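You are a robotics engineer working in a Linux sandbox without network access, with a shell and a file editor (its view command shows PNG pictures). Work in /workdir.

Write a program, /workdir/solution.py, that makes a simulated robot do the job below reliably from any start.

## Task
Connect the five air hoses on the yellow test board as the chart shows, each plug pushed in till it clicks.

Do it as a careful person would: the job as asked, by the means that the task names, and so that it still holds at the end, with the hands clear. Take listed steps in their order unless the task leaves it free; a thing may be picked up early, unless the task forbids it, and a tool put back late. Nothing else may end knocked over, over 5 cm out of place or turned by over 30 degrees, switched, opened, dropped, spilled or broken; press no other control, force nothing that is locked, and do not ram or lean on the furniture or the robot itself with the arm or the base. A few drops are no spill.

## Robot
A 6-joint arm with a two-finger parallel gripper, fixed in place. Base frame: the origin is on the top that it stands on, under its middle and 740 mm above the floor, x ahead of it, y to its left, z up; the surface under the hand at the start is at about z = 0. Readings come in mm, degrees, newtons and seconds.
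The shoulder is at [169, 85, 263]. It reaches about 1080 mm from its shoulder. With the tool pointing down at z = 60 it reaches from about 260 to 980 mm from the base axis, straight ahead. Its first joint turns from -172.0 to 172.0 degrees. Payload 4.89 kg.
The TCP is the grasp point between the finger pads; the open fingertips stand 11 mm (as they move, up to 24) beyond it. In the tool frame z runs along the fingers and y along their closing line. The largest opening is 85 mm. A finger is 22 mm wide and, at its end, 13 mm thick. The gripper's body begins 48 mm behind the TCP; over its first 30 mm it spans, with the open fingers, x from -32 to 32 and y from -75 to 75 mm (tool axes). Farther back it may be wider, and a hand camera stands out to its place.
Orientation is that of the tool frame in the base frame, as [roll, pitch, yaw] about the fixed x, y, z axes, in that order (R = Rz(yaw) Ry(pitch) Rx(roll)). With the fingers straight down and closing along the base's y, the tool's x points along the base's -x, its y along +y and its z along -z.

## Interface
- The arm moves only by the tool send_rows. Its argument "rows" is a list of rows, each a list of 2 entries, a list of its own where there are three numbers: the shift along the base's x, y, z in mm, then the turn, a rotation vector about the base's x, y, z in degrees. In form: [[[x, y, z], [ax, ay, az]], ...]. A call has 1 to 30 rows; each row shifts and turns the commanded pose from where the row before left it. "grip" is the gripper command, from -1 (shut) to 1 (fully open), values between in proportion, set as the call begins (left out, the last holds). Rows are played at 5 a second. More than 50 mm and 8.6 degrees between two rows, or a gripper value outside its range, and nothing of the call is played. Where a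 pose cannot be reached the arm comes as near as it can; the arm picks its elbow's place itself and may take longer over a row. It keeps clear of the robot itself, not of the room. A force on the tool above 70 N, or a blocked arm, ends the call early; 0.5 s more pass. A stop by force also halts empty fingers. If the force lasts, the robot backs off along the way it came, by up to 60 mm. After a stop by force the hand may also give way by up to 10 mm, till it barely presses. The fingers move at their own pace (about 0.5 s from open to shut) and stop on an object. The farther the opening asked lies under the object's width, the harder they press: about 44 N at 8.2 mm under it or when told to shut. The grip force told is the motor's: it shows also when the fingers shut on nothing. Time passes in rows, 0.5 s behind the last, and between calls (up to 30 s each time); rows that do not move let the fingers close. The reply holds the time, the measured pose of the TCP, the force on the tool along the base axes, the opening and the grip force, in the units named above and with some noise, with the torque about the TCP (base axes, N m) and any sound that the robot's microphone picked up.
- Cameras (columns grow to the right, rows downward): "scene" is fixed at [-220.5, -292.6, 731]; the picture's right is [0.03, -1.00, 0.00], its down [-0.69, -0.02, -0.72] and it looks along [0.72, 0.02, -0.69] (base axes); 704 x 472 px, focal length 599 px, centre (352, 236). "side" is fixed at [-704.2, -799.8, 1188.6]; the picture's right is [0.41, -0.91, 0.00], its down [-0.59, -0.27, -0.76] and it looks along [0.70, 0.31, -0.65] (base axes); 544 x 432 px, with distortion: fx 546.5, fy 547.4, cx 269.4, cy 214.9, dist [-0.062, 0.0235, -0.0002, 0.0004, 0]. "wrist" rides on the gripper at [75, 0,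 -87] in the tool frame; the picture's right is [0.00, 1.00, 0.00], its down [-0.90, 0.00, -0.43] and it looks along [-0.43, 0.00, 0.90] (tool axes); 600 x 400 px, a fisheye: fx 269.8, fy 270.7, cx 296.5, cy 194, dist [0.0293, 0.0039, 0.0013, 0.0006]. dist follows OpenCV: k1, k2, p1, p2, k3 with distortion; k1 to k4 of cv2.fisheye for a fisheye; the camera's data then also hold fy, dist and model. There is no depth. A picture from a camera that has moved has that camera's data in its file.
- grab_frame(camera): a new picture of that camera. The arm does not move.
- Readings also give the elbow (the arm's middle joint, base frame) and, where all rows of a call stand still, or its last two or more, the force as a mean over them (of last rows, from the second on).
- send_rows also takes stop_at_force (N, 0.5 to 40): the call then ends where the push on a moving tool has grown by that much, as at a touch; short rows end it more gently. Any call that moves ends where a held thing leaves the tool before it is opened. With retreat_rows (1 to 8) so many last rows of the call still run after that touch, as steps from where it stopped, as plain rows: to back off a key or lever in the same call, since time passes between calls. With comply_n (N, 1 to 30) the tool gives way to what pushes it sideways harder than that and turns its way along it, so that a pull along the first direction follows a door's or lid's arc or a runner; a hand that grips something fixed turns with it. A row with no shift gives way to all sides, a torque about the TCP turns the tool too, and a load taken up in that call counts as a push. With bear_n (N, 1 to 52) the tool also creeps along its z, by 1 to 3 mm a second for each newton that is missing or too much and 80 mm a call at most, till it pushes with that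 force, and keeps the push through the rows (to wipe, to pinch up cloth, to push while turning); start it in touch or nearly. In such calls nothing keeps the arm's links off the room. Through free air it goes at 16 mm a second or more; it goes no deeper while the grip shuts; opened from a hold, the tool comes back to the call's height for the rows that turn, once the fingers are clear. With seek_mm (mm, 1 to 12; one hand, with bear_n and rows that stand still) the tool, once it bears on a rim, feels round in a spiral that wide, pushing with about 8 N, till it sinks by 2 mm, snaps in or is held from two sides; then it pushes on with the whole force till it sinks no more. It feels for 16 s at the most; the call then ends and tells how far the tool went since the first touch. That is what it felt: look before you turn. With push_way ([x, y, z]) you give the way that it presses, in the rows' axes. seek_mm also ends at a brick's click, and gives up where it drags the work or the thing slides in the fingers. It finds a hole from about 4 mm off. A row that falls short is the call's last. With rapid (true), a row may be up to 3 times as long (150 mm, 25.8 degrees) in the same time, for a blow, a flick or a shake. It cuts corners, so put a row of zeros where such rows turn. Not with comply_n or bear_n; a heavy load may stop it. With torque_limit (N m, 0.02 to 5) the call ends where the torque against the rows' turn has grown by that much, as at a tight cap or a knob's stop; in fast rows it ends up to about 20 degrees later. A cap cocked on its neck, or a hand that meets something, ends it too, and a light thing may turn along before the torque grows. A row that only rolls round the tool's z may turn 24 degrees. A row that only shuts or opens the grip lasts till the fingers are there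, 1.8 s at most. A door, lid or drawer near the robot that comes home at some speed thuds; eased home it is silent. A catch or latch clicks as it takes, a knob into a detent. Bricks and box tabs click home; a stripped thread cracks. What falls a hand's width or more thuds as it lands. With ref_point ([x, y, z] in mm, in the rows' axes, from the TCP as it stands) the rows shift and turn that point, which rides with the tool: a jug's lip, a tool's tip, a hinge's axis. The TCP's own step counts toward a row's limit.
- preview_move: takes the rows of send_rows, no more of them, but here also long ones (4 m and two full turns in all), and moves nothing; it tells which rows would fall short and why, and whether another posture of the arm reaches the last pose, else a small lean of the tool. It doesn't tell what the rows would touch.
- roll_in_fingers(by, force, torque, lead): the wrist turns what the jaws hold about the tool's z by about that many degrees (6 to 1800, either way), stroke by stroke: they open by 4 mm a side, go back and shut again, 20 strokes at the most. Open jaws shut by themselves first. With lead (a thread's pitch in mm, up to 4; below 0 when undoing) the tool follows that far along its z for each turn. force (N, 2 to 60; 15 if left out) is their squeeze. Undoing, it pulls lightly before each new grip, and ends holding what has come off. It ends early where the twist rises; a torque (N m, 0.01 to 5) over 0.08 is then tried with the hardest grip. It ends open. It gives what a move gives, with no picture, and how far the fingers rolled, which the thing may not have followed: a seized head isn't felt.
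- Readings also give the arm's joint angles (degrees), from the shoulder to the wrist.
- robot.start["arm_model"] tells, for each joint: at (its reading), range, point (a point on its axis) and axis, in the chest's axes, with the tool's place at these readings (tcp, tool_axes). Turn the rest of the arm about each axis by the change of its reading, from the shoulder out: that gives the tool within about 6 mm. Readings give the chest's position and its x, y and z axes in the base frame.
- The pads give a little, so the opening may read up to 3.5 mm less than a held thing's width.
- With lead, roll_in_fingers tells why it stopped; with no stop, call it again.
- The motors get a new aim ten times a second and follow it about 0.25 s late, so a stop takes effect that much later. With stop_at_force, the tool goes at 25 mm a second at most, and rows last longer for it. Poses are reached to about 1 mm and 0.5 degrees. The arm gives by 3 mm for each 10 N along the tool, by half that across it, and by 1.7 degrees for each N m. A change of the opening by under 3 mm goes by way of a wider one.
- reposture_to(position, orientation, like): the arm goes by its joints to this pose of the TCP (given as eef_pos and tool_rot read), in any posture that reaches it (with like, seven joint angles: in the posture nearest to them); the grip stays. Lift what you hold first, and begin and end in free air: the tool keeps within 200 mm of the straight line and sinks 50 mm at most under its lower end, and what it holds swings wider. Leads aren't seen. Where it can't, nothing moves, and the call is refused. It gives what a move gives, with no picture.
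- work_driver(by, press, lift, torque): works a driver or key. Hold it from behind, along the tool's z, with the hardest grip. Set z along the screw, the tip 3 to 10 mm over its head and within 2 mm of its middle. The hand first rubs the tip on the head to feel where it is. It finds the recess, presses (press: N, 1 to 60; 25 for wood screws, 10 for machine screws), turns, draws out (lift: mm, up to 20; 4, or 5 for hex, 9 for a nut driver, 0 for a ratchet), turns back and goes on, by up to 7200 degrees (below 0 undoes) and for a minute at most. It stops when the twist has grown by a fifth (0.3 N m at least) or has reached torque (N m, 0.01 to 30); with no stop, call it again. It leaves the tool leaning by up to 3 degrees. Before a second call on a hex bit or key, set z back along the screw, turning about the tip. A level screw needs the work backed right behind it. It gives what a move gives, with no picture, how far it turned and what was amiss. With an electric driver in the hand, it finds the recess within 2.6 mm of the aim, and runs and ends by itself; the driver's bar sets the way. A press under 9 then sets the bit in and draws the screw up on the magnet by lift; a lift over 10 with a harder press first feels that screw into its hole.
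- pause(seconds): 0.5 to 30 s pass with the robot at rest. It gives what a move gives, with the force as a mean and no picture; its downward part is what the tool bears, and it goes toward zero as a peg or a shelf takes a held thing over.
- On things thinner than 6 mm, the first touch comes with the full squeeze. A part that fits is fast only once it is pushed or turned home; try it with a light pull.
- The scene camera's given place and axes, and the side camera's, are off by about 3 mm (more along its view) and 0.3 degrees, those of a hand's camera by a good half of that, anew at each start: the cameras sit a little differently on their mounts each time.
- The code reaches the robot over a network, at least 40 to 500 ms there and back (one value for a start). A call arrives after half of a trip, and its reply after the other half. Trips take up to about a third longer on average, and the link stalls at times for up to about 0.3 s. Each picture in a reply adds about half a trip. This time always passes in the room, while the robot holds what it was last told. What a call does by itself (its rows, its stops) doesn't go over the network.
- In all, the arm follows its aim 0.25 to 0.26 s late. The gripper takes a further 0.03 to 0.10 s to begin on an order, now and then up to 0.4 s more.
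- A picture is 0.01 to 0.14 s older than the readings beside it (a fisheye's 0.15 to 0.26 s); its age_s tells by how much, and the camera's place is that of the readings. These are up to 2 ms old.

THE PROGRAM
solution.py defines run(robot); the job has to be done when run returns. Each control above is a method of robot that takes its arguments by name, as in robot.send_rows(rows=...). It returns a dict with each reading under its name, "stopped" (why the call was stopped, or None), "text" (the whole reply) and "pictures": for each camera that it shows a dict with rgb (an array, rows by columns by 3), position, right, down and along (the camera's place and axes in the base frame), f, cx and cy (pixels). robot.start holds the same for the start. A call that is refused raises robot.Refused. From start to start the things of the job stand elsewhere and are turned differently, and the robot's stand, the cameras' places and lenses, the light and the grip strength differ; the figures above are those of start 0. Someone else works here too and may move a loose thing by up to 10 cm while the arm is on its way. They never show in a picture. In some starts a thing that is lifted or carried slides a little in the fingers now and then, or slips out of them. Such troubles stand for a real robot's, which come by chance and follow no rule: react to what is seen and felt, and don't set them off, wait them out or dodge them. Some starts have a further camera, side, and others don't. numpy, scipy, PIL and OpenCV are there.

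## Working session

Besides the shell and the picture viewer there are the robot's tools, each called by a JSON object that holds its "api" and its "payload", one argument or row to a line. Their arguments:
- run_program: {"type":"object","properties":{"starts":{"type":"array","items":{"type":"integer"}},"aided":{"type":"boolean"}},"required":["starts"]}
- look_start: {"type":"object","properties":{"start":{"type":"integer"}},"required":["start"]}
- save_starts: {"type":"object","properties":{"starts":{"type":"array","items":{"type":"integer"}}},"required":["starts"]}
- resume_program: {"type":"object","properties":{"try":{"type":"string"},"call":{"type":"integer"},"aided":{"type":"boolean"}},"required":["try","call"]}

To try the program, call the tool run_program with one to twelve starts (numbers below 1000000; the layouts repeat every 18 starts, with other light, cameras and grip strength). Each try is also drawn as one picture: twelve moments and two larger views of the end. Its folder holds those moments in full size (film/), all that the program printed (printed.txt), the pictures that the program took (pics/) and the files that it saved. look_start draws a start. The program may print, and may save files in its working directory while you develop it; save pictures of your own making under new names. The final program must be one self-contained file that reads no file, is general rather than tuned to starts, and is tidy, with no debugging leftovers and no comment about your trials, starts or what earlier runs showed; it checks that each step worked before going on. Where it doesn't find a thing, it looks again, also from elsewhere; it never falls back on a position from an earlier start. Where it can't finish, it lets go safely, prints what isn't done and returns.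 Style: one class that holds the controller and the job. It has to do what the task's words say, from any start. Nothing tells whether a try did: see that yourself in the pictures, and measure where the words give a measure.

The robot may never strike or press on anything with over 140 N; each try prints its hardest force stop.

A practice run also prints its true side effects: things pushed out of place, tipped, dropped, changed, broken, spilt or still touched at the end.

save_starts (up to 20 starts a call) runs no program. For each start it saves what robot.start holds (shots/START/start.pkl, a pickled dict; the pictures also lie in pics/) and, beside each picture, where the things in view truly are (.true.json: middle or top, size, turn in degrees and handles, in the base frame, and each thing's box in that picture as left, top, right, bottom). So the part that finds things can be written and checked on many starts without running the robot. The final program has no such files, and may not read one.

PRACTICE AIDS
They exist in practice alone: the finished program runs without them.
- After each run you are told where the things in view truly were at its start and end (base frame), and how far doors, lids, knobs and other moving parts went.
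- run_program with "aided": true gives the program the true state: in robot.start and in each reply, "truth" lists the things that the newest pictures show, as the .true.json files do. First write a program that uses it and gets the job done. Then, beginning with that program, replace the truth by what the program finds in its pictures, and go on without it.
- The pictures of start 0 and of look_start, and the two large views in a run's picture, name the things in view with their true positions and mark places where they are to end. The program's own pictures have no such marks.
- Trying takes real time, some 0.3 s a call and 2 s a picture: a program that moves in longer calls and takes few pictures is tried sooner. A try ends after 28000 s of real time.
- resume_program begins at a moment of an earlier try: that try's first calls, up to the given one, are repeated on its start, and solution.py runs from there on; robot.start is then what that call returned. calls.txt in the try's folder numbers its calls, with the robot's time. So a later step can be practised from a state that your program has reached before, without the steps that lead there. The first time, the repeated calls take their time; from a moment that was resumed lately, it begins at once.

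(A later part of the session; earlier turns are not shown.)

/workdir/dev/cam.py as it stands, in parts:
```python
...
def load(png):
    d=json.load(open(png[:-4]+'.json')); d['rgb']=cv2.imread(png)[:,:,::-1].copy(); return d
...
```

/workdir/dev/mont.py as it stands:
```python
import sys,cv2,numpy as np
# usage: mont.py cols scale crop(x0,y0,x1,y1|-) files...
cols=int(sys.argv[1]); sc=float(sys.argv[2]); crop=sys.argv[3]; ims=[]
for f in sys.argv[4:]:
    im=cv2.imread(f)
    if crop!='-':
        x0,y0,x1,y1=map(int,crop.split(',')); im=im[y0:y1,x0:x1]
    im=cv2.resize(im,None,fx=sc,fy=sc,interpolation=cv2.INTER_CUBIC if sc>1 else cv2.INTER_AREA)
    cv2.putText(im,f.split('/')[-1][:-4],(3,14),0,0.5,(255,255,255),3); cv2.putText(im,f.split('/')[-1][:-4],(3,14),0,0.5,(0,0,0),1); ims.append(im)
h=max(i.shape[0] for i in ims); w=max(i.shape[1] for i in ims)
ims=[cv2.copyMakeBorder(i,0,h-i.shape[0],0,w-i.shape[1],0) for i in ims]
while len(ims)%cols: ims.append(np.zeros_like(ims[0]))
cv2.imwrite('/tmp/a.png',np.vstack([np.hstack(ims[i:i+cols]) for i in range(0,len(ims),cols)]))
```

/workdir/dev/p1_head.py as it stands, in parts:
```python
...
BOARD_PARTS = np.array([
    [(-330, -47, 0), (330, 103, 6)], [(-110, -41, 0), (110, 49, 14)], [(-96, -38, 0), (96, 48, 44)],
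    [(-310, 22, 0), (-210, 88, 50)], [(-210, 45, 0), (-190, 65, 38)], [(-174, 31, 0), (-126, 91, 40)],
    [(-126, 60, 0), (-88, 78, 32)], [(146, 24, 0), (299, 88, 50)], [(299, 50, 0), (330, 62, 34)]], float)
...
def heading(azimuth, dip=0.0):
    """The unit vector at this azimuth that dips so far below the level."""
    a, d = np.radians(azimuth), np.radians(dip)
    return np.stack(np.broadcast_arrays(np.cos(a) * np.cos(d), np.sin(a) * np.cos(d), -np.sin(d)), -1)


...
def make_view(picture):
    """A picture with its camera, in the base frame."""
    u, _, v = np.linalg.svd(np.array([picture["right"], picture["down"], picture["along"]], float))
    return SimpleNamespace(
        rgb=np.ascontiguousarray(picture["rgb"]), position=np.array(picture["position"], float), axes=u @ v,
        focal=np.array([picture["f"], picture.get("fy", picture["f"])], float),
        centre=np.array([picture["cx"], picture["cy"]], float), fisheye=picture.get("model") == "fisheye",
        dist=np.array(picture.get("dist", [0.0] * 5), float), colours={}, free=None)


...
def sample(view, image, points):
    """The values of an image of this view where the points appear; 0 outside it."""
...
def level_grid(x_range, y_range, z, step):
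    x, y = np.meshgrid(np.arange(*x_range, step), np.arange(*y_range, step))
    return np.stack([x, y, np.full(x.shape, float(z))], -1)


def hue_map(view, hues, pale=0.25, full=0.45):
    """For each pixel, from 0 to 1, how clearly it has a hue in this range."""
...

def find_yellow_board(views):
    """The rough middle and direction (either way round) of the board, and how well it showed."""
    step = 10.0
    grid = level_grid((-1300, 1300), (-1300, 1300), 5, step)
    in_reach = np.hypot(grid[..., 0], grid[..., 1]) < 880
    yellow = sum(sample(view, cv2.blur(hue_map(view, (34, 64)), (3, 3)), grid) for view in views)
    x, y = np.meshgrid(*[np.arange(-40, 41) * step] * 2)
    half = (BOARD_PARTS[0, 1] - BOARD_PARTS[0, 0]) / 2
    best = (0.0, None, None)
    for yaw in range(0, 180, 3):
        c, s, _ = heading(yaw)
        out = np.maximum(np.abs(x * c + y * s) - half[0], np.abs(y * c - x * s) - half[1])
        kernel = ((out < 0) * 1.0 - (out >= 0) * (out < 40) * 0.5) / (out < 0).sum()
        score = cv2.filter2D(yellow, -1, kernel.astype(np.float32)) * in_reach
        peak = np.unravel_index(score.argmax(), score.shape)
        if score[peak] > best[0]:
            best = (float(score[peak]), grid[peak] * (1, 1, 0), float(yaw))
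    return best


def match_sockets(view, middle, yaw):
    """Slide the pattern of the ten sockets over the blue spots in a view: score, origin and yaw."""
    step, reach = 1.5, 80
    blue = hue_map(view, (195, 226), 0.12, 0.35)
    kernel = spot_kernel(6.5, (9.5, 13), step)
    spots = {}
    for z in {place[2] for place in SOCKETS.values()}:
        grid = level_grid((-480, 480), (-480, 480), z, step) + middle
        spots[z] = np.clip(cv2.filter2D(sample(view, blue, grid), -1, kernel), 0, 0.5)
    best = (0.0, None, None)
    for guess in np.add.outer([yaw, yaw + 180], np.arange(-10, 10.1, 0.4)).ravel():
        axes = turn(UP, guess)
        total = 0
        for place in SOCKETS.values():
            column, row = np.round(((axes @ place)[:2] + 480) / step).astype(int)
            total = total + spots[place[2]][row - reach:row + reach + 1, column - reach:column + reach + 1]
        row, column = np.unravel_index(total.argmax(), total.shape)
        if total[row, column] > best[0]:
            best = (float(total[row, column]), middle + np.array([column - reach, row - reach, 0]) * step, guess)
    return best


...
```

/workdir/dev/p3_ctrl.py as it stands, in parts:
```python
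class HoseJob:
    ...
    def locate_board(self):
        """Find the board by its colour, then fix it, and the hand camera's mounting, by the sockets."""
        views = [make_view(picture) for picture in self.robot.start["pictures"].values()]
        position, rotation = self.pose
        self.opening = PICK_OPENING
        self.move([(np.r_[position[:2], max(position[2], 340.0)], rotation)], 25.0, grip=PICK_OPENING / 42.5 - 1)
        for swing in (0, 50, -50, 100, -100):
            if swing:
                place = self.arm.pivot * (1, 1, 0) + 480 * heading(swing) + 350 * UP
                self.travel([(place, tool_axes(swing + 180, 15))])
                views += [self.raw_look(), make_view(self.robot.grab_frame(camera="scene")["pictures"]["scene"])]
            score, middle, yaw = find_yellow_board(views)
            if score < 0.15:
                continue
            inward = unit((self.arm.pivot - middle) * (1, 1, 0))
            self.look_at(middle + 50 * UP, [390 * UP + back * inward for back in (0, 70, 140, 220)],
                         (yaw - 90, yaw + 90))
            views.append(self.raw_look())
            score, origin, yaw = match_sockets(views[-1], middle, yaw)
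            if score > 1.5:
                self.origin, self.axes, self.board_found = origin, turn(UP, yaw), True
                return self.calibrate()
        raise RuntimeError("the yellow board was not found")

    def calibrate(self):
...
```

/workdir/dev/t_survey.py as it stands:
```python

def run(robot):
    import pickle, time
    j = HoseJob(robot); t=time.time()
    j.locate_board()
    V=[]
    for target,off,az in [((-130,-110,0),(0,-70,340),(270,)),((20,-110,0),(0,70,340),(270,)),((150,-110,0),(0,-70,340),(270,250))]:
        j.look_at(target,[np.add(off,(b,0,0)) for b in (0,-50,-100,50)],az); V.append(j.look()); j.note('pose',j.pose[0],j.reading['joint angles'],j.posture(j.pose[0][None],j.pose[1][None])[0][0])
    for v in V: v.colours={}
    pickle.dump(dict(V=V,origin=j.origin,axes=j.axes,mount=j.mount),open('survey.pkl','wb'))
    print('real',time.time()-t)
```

```bash
cd /workdir/dev; python3 - <<'E'
s=open('p1_head.py').read()
old=s[s.index('def find_yellow_board'):s.index('def match_sockets')]
new='''def find_yellow_board(views, ruled_out):
    """The rough middle and direction (either way round) of the board, and how well it showed."""
    step = 10.0
    grid = level_grid((-1300, 1300), (-1300, 1300), 5, step)
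    possible = np.hypot(grid[..., 0], grid[..., 1]) < 880
    for place in ruled_out:
        possible &= np.linalg.norm(grid - place, axis=-1) > 150
    yellow = sum(sample(view, cv2.blur(hue_map(view, (34, 64)), (3, 3)), grid) for view in views)
    x, y = np.meshgrid(*[np.arange(-40, 41) * step] * 2)
    half = (BOARD_PARTS[0, 1] - BOARD_PARTS[0, 0]) / 2
    best = (0.0, None, None)
    for yaw in range(0, 180, 3):
        c, s, _ = heading(yaw)
        lengthwise, across = np.abs(x * c + y * s) < half[0], y * c - x * s
        inside, left, right = [cv2.filter2D(yellow, -1, (band / band.sum()).astype(np.float32)) for band in (
            lengthwise & (np.abs(across - offset) < width)
            for offset, width in ((0, half[1]), (half[1] + 30, 25), (-half[1] - 30, 25)))]
        score = (inside - np.maximum(left, right)) * possible
        peak = np.unravel_index(score.argmax(), score.shape)
        if score[peak] > best[0]:
            best = (float(score[peak]), grid[peak] * (1, 1, 0), float(yaw))
    return best


'''
s=s.replace(old,new)
open('p1_head.py','w').write(s)
s=open('p3_ctrl.py').read()
s=s.replace('''        for swing in (0, 50, -50, 100, -100):''','''        ruled_out = []
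        for swing in (0, 50, -50, 100, -100):''').replace("find_yellow_board(views)","find_yellow_board(views, ruled_out)").replace('''                return self.calibrate()
''','''                return self.calibrate()
            ruled_out.append(middle)
''')
open('p3_ctrl.py','w').write(s)
E
cat > o1.py <<'E'
import sys; sys.path.insert(0,'..')
from solution import *
import pickle,time
for i in range(18):
    d=pickle.load(open(f'../shots/{i}/start.pkl','rb'))
    V={k:make_view(p) for k,p in d['pictures'].items()}
    t=time.time(); r=find_yellow_board(list(V.values()),[]); r2=find_yellow_board([V['scene'],V['wrist']],[]); r3=find_yellow_board([V['scene'],V['wrist']],[r2[1]])
    print(i,list(V),[(round(x[0],2),x[1][:2].tolist(),x[2]) for x in (r,r2,r3)],round(time.time()-t,1))
E
cat p1_head.py p3_ctrl.py t_survey.py > ../solution.py; python3 o1.py
```

```text
0 ['scene', 'wrist', 'side'] [(1.26, [500.0, -100.0], 0.0), (0.8, [500.0, -100.0], 0.0), (0.67, [650.0, -100.0], 0.0)] 9.1
1 ['scene', 'wrist', 'side'] [(1.3, [500.0, -100.0], 0.0), (0.78, [490.0, -110.0], 0.0), (0.68, [640.0, -100.0], 0.0)] 9.1
2 ['scene', 'wrist', 'side'] [(1.27, [10.0, 490.0], 90.0), (0.82, [10.0, 490.0], 90.0), (0.72, [0.0, 640.0], 90.0)] 9.0
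3 ['scene', 'wrist', 'side'] [(1.24, [10.0, 510.0], 90.0), (0.89, [0.0, 500.0], 90.0), (0.73, [0.0, 650.0], 90.0)] 8.6
4 ['scene', 'wrist', 'side'] [(1.27, [730.0, 150.0], 0.0), (0.78, [720.0, 150.0], 0.0), (0.54, [570.0, 150.0], 0.0)] 8.9
5 ['scene', 'wrist', 'side'] [(1.37, [10.0, 490.0], 90.0), (0.84, [10.0, 510.0], 90.0), (0.81, [780.0, -390.0], 132.0)] 8.1
6 ['scene', 'wrist', 'side'] [(0.97, [0.0, 510.0], 90.0), (0.42, [0.0, 520.0], 90.0), (0.37, [830.0, -280.0], 129.0)] 8.2
7 ['scene', 'wrist', 'side'] [(1.45, [10.0, 490.0], 90.0), (0.94, [10.0, 490.0], 90.0), (0.76, [10.0, 640.0], 90.0)] 8.6
8 ['scene', 'wrist', 'side'] [(1.31, [0.0, 490.0], 90.0), (0.88, [0.0, 490.0], 90.0), (0.76, [0.0, 640.0], 90.0)] 9.2
9 ['scene', 'wrist', 'side'] [(1.38, [490.0, -100.0], 0.0), (0.93, [490.0, -100.0], 0.0), (0.8, [640.0, -100.0], 0.0)] 9.2
10 ['scene', 'wrist', 'side'] [(1.26, [780.0, 100.0], 0.0), (0.86, [780.0, 100.0], 0.0), (0.61, [630.0, 100.0], 0.0)] 8.9
11 ['scene', 'wrist', 'side'] [(1.25, [770.0, 90.0], 0.0), (0.68, [770.0, 90.0], 0.0), (0.5, [620.0, 90.0], 0.0)] 9.4
12 ['scene', 'wrist', 'side'] [(1.44, [720.0, 90.0], 0.0), (0.9, [720.0, 90.0], 0.0), (0.73, [870.0, 90.0], 0.0)] 8.7
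13 ['scene', 'wrist', 'side'] [(1.0, [0.0, 490.0], 90.0), (0.53, [0.0, 490.0], 90.0), (0.5, [840.0, -250.0], 129.0)] 8.3
14 ['scene', 'wrist', 'side'] [(0.78, [0.0, 480.0], 90.0), (0.67, [820.0, -280.0], 129.0), (0.53, [720.0, -160.0], 129.0)] 8.4
15 ['scene', 'wrist', 'side'] [(1.17, [10.0, 470.0], 90.0), (0.69, [10.0, 480.0], 90.0), (0.55, [10.0, 630.0], 93.0)] 8.1
16 ['scene', 'wrist', 'side'] [(1.3, [780.0, 90.0], 0.0), (0.79, [770.0, 90.0], 0.0), (0.54, [620.0, 90.0], 0.0)] 8.3
17 ['scene', 'wrist', 'side'] [(0.89, [0.0, 490.0], 90.0), (0.59, [830.0, -280.0], 129.0), (0.43, [740.0, -160.0], 129.0)] 8.3
```

```bash
cd /workdir; ls shots/17 shots/17/pics; python3 dev/mont.py 2 1 - shots/17/pics/*scene.png shots/17/pics/*wrist.png shots/14/pics/*scene.png shots/14/pics/*wrist.png
```

```text
shots/17:
pics
start.pkl

shots/17/pics:
000_scene.json
000_scene.png
000_scene.true.json
000_side.json
000_side.png
000_side.true.json
000_wrist.json
000_wrist.png
000_wrist.true.json
```

View /tmp/a.png

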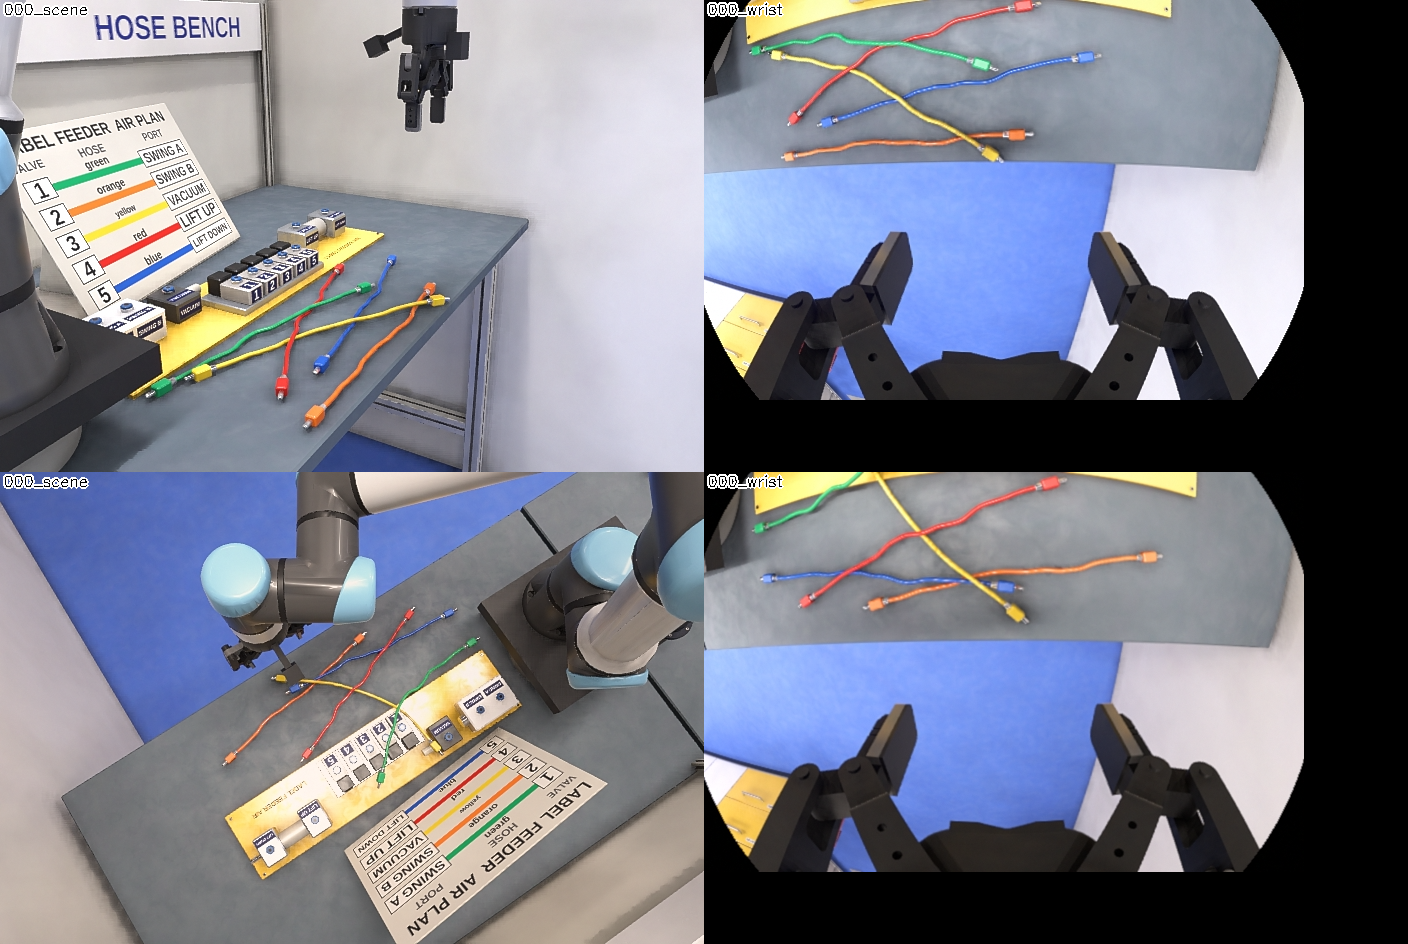

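```bash
cd /workdir/dev; python3 - <<'E'
s=open('p1_head.py').read()
old=s[s.index('def find_yellow_board'):s.index('def match_sockets')]
new='''def find_yellow_board(views, ruled_out):
    """The rough middle and direction (either way round) of the board, and how well it showed."""
    step = 10.0
    grid = level_grid((-1300, 1300), (-1300, 1300), 5, step)
    possible = np.hypot(grid[..., 0], grid[..., 1]) < 880
    for place in ruled_out:
        possible &= np.linalg.norm(grid - place, axis=-1) > 150
    yellow = sum(sample(view, cv2.blur(hue_map(view, (34, 64)) * view.free, (3, 3)), grid) for view in views)
    x, y = np.meshgrid(*[np.arange(-40, 41) * step] * 2)
    half = (BOARD_PARTS[0, 1] - BOARD_PARTS[0, 0]) / 2
    best = (0.0, None, None)
    for yaw in range(0, 180, 3):
        c, s, _ = heading(yaw)
        out = np.maximum(np.abs(x * c + y * s) - half[0], np.abs(y * c - x * s) - half[1])
        kernel = ((out < 0) * 1.0 - (out >= 0) * (out < 40) * 0.5) / (out < 0).sum()
        score = cv2.filter2D(yellow, -1, kernel.astype(np.float32)) * possible
        peak = np.unravel_index(score.argmax(), score.shape)
        if score[peak] > best[0]:
            best = (float(score[peak]), grid[peak] * (1, 1, 0), float(yaw))
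    return best


'''
s=s.replace(old,new)
s=s.replace('''float), colours={}, free=None)''','''float), colours={},
        free=np.ones(picture["rgb"].shape[:2], np.float32))''')
open('p1_head.py','w').write(s)
s=open('p3_ctrl.py').read()
s=s.replace('''[make_view(picture) for picture in self.robot.start["pictures"].values()]''','''[make_view(picture) for name, picture in self.robot.start["pictures"].items() if name != "wrist"]''')
open('p3_ctrl.py','w').write(s)
E
cat p1_head.py p3_ctrl.py t_survey.py > ../solution.py
```

```text
(no output)
```

{"api": "run_program", "payload": {
  "starts": [0,2,4],
  "aided": true
}}

```text
start 0: the program ran to its end; ended at 36 s after 19 calls; force stops 0; side effects: none; picture: runs/009_start0/film.png
truly, at the start (base frame, mm): green air hose middle [437.0, -216.0, 5.0]; green hose plug middle [255.0, -161.0, 16.0], turned 158.0 degrees; green hose plug middle [625.0, -246.0, 7.0], turned 173.0 degrees; orange air hose middle [540.0, -345.0, 4.0]; orange hose plug middle [349.0, -357.0, 7.0], turned 179.0 degrees; orange hose plug middle [730.0, -332.0, 7.0], turned -179.0 degrees; yellow air hose middle [383.0, -312.0, 4.0]; yellow hose plug middle [192.0, -320.0, 7.0], turned 177.0 degrees; yellow hose plug middle [574.0, -309.0, 7.0], turned 176.0 degrees; red air hose middle [507.0, -226.0, 7.0]; red hose plug middle [331.0, -295.0, 7.0], turned 30.0 degrees; red hose plug middle [694.0, -194.0, 7.0], turned -178.0 degrees; blue air hose middle [467.0, -329.0, 4.0]; blue hose plug middle [276.0, -327.0, 7.0], turned -176.0 degrees; blue hose plug middle [658.0, -326.0, 7.0], turned 171.0 degrees
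truly, at the end (base frame, mm): green air hose middle [437.0, -216.0, 5.0]; green hose plug middle [255.0, -161.0, 16.0], turned 158.0 degrees; green hose plug middle [625.0, -246.0, 7.0], turned 173.0 degrees; orange air hose middle [540.0, -345.0, 4.0]; orange hose plug middle [349.0, -357.0, 7.0], turned 179.0 degrees; orange hose plug middle [730.0, -332.0, 7.0], turned -179.0 degrees; yellow air hose middle [383.0, -312.0, 4.0]; yellow hose plug middle [192.0, -320.0, 7.0], turned 177.0 degrees; yellow hose plug middle [574.0, -309.0, 7.0], turned 176.0 degrees; red air hose middle [507.0, -226.0, 7.0]; red hose plug middle [331.0, -295.0, 7.0], turned 30.0 degrees; red hose plug middle [694.0, -194.0, 7.0], turned -178.0 degrees; blue air hose middle [467.0, -329.0, 4.0]; blue hose plug middle [276.0, -327.0, 7.0], turned -176.0 degrees; blue hose plug middle [658.0, -326.0, 7.0], turned 171.0 degrees; air plan chart middle [544.0, 121.0, 133.0], turned -11.0 degrees
[23] calibration 30 0.1 [479.65, -128.64, -0.17] -0.01 [-0.92, 0.64, -2.78, 0.13, -0.06, 0.03]
[30] pose [-131.44, -109.47, 250.47] [-59.7, -14.0, 0.0, 132.5, 120.7, 91.2, -149.6] [-59.73, -14.06, 132.58, 120.82, 91.23, -149.66]
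[33] pose [19.55, -10.66, 228.57] [-22.2, 3.6, 0.0, 127.6, 141.4, 113.6, -114.2] [-22.21, 3.57, 127.62, 141.37, 113.62, -114.14]
[36] pose [150.86, -107.75, 250.77] [-34.3, 20.3, 0.0, 95.5, 116.8, 91.9, -124.6] [-34.28, 20.31, 95.51, 116.77, 91.9, -124.59]
real 52.18142914772034

start 2: the program ran to its end; ended at 39 s after 19 calls; force stops 0; side effects: none; picture: runs/009_start2/film.png
truly, at the start (base frame, mm): green air hose middle [-15.0, 377.0, 38.0]; green hose plug middle [156.0, 406.0, 14.0], turned 36.0 degrees; green hose plug middle [-158.0, 267.0, 10.0], turned 3.0 degrees; orange air hose middle [162.0, 506.0, 5.0]; orange hose plug middle [183.0, 316.0, 7.0], turned -88.0 degrees; orange hose plug middle [127.0, 693.0, 8.0], turned 73.0 degrees; yellow air hose middle [136.0, 375.0, 6.0]; yellow hose plug middle [86.0, 191.0, 7.0], turned -88.0 degrees; yellow hose plug middle [208.0, 552.0, 8.0], turned 63.0 degrees; red air hose middle [129.0, 450.0, 8.0]; red hose plug middle [234.0, 295.0, 8.0], turned 133.0 degrees; red hose plug middle [84.0, 630.0, 7.0], turned -92.0 degrees; blue air hose middle [109.0, 569.0, 7.0]; blue hose plug middle [82.0, 382.0, 14.0], turned -180.0 degrees; blue hose plug middle [173.0, 748.0, 7.0], turned -113.0 degrees; air plan chart middle [-222.0, 431.0, 133.0], turned 74.0 degrees
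truly, at the end (base frame, mm): green air hose middle [-15.0, 377.0, 38.0]; green hose plug middle [156.0, 406.0, 14.0], turned 36.0 degrees; green hose plug middle [-158.0, 267.0, 10.0], turned 3.0 degrees; orange air hose middle [162.0, 506.0, 5.0]; orange hose plug middle [183.0, 316.0, 7.0], turned -88.0 degrees; orange hose plug middle [127.0, 693.0, 8.0], turned 73.0 degrees; yellow air hose middle [136.0, 375.0, 6.0]; yellow hose plug middle [86.0, 191.0, 7.0], turned -88.0 degrees; yellow hose plug middle [208.0, 552.0, 8.0], turned 63.0 degrees; red air hose middle [129.0, 450.0, 8.0]; red hose plug middle [234.0, 295.0, 8.0], turned 133.0 degrees; red hose plug middle [84.0, 630.0, 7.0], turned -92.0 degrees; blue air hose middle [109.0, 569.0, 7.0]; blue hose plug middle [82.0, 382.0, 14.0], turned -180.0 degrees; blue hose plug middle [173.0, 748.0, 7.0], turned -113.0 degrees; air plan chart middle [-222.0, 431.0, 133.0], turned 74.0 degrees
[26] calibration 29 0.08 [29.16, 480.48, -0.15] 90.02 [1.41, 0.59, -4.29, 0.11, -0.05, 0.05]
[33] pose [-128.31, -109.21, 250.45] [56.8, -15.7, 0.0, 133.4, 119.0, 91.6, -123.2] [56.8, -15.71, 133.42, 119.03, 91.65, -123.12]
[36] pose [17.81, -10.85, 228.35] [89.1, 11.2, 0.0, 115.6, 127.3, 116.0, -91.2] [89.07, 11.15, 115.71, 127.35, 116.0, -91.32]
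[38] pose [152.19, -104.79, 251.25] [72.0, 22.9, 0.0, 91.7, 115.3, 92.0, -107.9] [71.95, 22.84, 91.71, 115.2, 92.0, -107.86]
real 55.308037519454956

start 4: the program ran to its end; ended at 36 s after 19 calls; force stops 0; side effects: none; picture: runs/009_start4/film.png
truly, at the start (base frame, mm): green air hose middle [693.0, -5.0, 8.0]; green hose plug middle [507.0, 41.0, 7.0], turned 72.0 degrees; green hose plug middle [879.0, -46.0, 7.0], turned -101.0 degrees; orange air hose middle [840.0, -86.0, 4.0]; orange hose plug middle [655.0, -135.0, 7.0], turned -173.0 degrees; orange hose plug middle [1026.0, -44.0, 7.0], turned -174.0 degrees; yellow air hose middle [682.0, 15.0, 5.0]; yellow hose plug middle [493.0, -6.0, 7.0], turned 128.0 degrees; yellow hose plug middle [872.0, 18.0, 18.0], turned -131.0 degrees; red air hose middle [895.0, 135.0, 34.0]; red hose plug middle [998.0, 259.0, 12.0], turned -171.0 degrees; red hose plug middle [899.0, -34.0, 7.0], turned -72.0 degrees; blue air hose middle [694.0, -83.0, 6.0]; blue hose plug middle [506.0, -59.0, 7.0], turned -168.0 degrees; blue hose plug middle [873.0, -144.0, 8.0], turned -29.0 degrees; air plan chart middle [812.0, 381.0, 133.0], turned -5.0 degrees
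truly, at the end (base frame, mm): green air hose middle [693.0, -5.0, 8.0]; green hose plug middle [507.0, 41.0, 7.0], turned 72.0 degrees; green hose plug middle [879.0, -46.0, 7.0], turned -101.0 degrees; orange air hose middle [840.0, -86.0, 4.0]; orange hose plug middle [655.0, -135.0, 7.0], turned -173.0 degrees; orange hose plug middle [1026.0, -44.0, 7.0], turned -174.0 degrees; yellow air hose middle [682.0, 15.0, 5.0]; yellow hose plug middle [493.0, -6.0, 7.0], turned 128.0 degrees; yellow hose plug middle [872.0, 18.0, 18.0], turned -131.0 degrees; red air hose middle [895.0, 135.0, 34.0]; red hose plug middle [998.0, 259.0, 12.0], turned -171.0 degrees; red hose plug middle [899.0, -34.0, 7.0], turned -72.0 degrees; blue air hose middle [694.0, -83.0, 6.0]; blue hose plug middle [506.0, -59.0, 7.0], turned -168.0 degrees; blue hose plug middle [873.0, -144.0, 8.0], turned -29.0 degrees; air plan chart middle [812.0, 381.0, 133.0], turned -5.0 degrees
[23] calibration 30 0.11 [729.85, 120.58, 0.43] -0.02 [0.96, 0.05, 3.59, 0.11, 0.06, 0.04]
[31] pose [-129.21, -109.54, 249.07] [-12.1, 11.0, 0.0, 107.9, 119.4, 92.4, -101.8] [-12.04, 11.04, 107.88, 119.33, 92.47, -101.85]
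[34] pose [18.95, -10.07, 229.57] [6.7, 35.8, 0.0, 77.4, 110.2, 115.7, -82.8] [6.71, 35.74, 77.5, 110.22, 115.63, -82.83]
[36] pose [151.79, -109.52, 249.87] [-7.9, 49.2, 0.0, 48.0, 97.6, 92.2, -97.9] [-7.95, 49.13, 48.14, 97.69, 92.26, -97.96]
real 51.57069635391235
```

```bash
cd /workdir; ls runs/009_start2 runs/009_start2/pics | head -30; P=runs/009_start2/pics; python3 dev/mont.py 3 1 - $(ls $P/*wrist.png | tail -9)
```

```text
runs/009_start2:
calls.txt
film
film.png
pics
printed.txt
solution.py
survey.pkl

runs/009_start2/pics:
000_scene.json
000_scene.png
000_side.json
000_side.png
000_wrist.json
000_wrist.png
004_wrist.json
004_wrist.png
007_wrist.json
007_wrist.png
009_wrist.json
009_wrist.png
012_wrist.json
012_wrist.png
014_wrist.json
014_wrist.png
017_wrist.json
017_wrist.png
020_wrist.json
020_wrist.png
```

View /tmp/a.png

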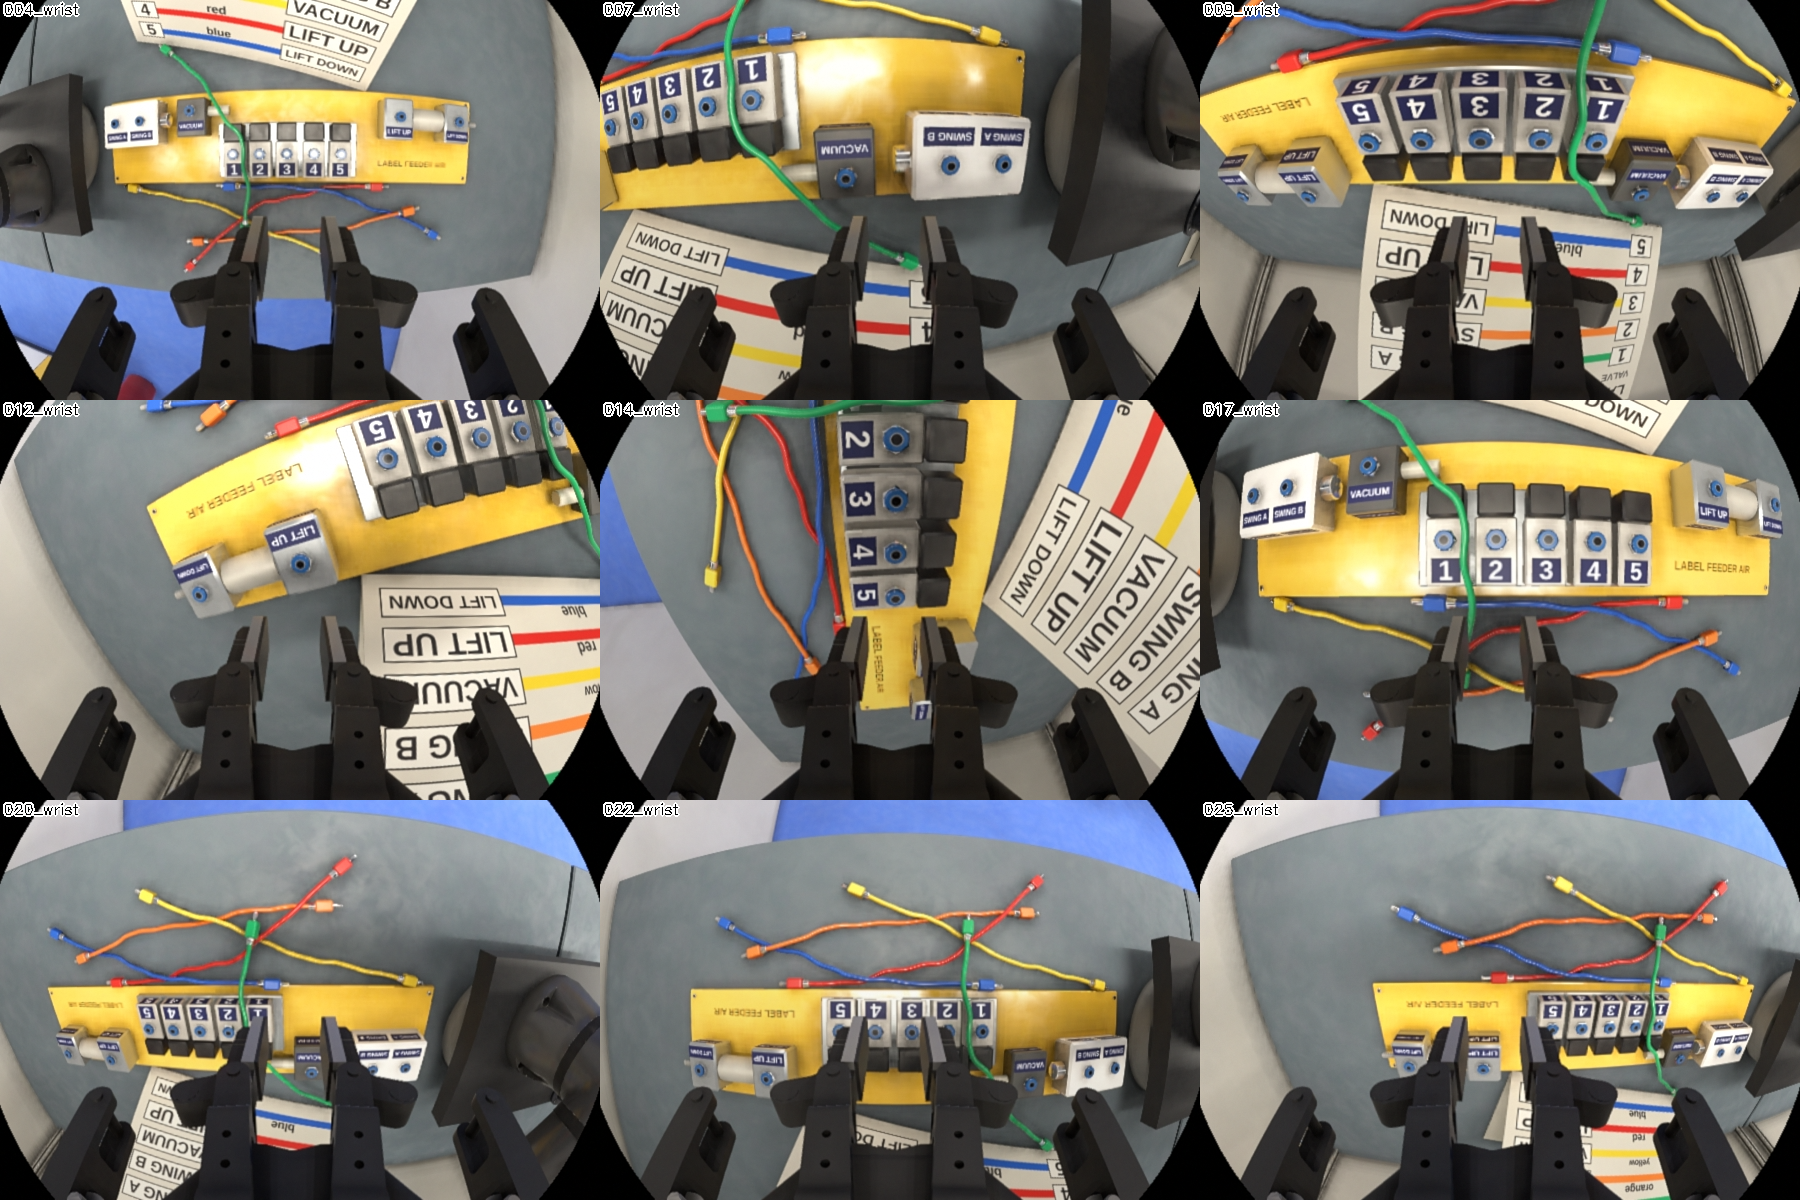

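```bash
cd /workdir; python3 - <<'E'
import cv2,numpy as np
P='runs/009_start2/pics/'
def c(f,x,y,w=50,h=35,s=6):
    im=cv2.imread(P+f); im=cv2.copyMakeBorder(im,50,50,50,50,0)
    return cv2.resize(im[y+50-h:y+50+h,x+50-w:x+50+w],None,fx=s,fy=s,interpolation=cv2.INTER_CUBIC)
a=[c('009_wrist.png',420,50),c('009_wrist.png',100,60),c('014_wrist.png',112,170),c('020_wrist.png',270,125),c('020_wrist.png',400,180),c('022_wrist.png',140,135)]
cv2.imwrite('/tmp/a.png',np.vstack([np.hstack(a[:3]),np.hstack(a[3:])]))
E
ls runs/00[3-8]*/pics | grep -c wrist.png
```

```text
54
```

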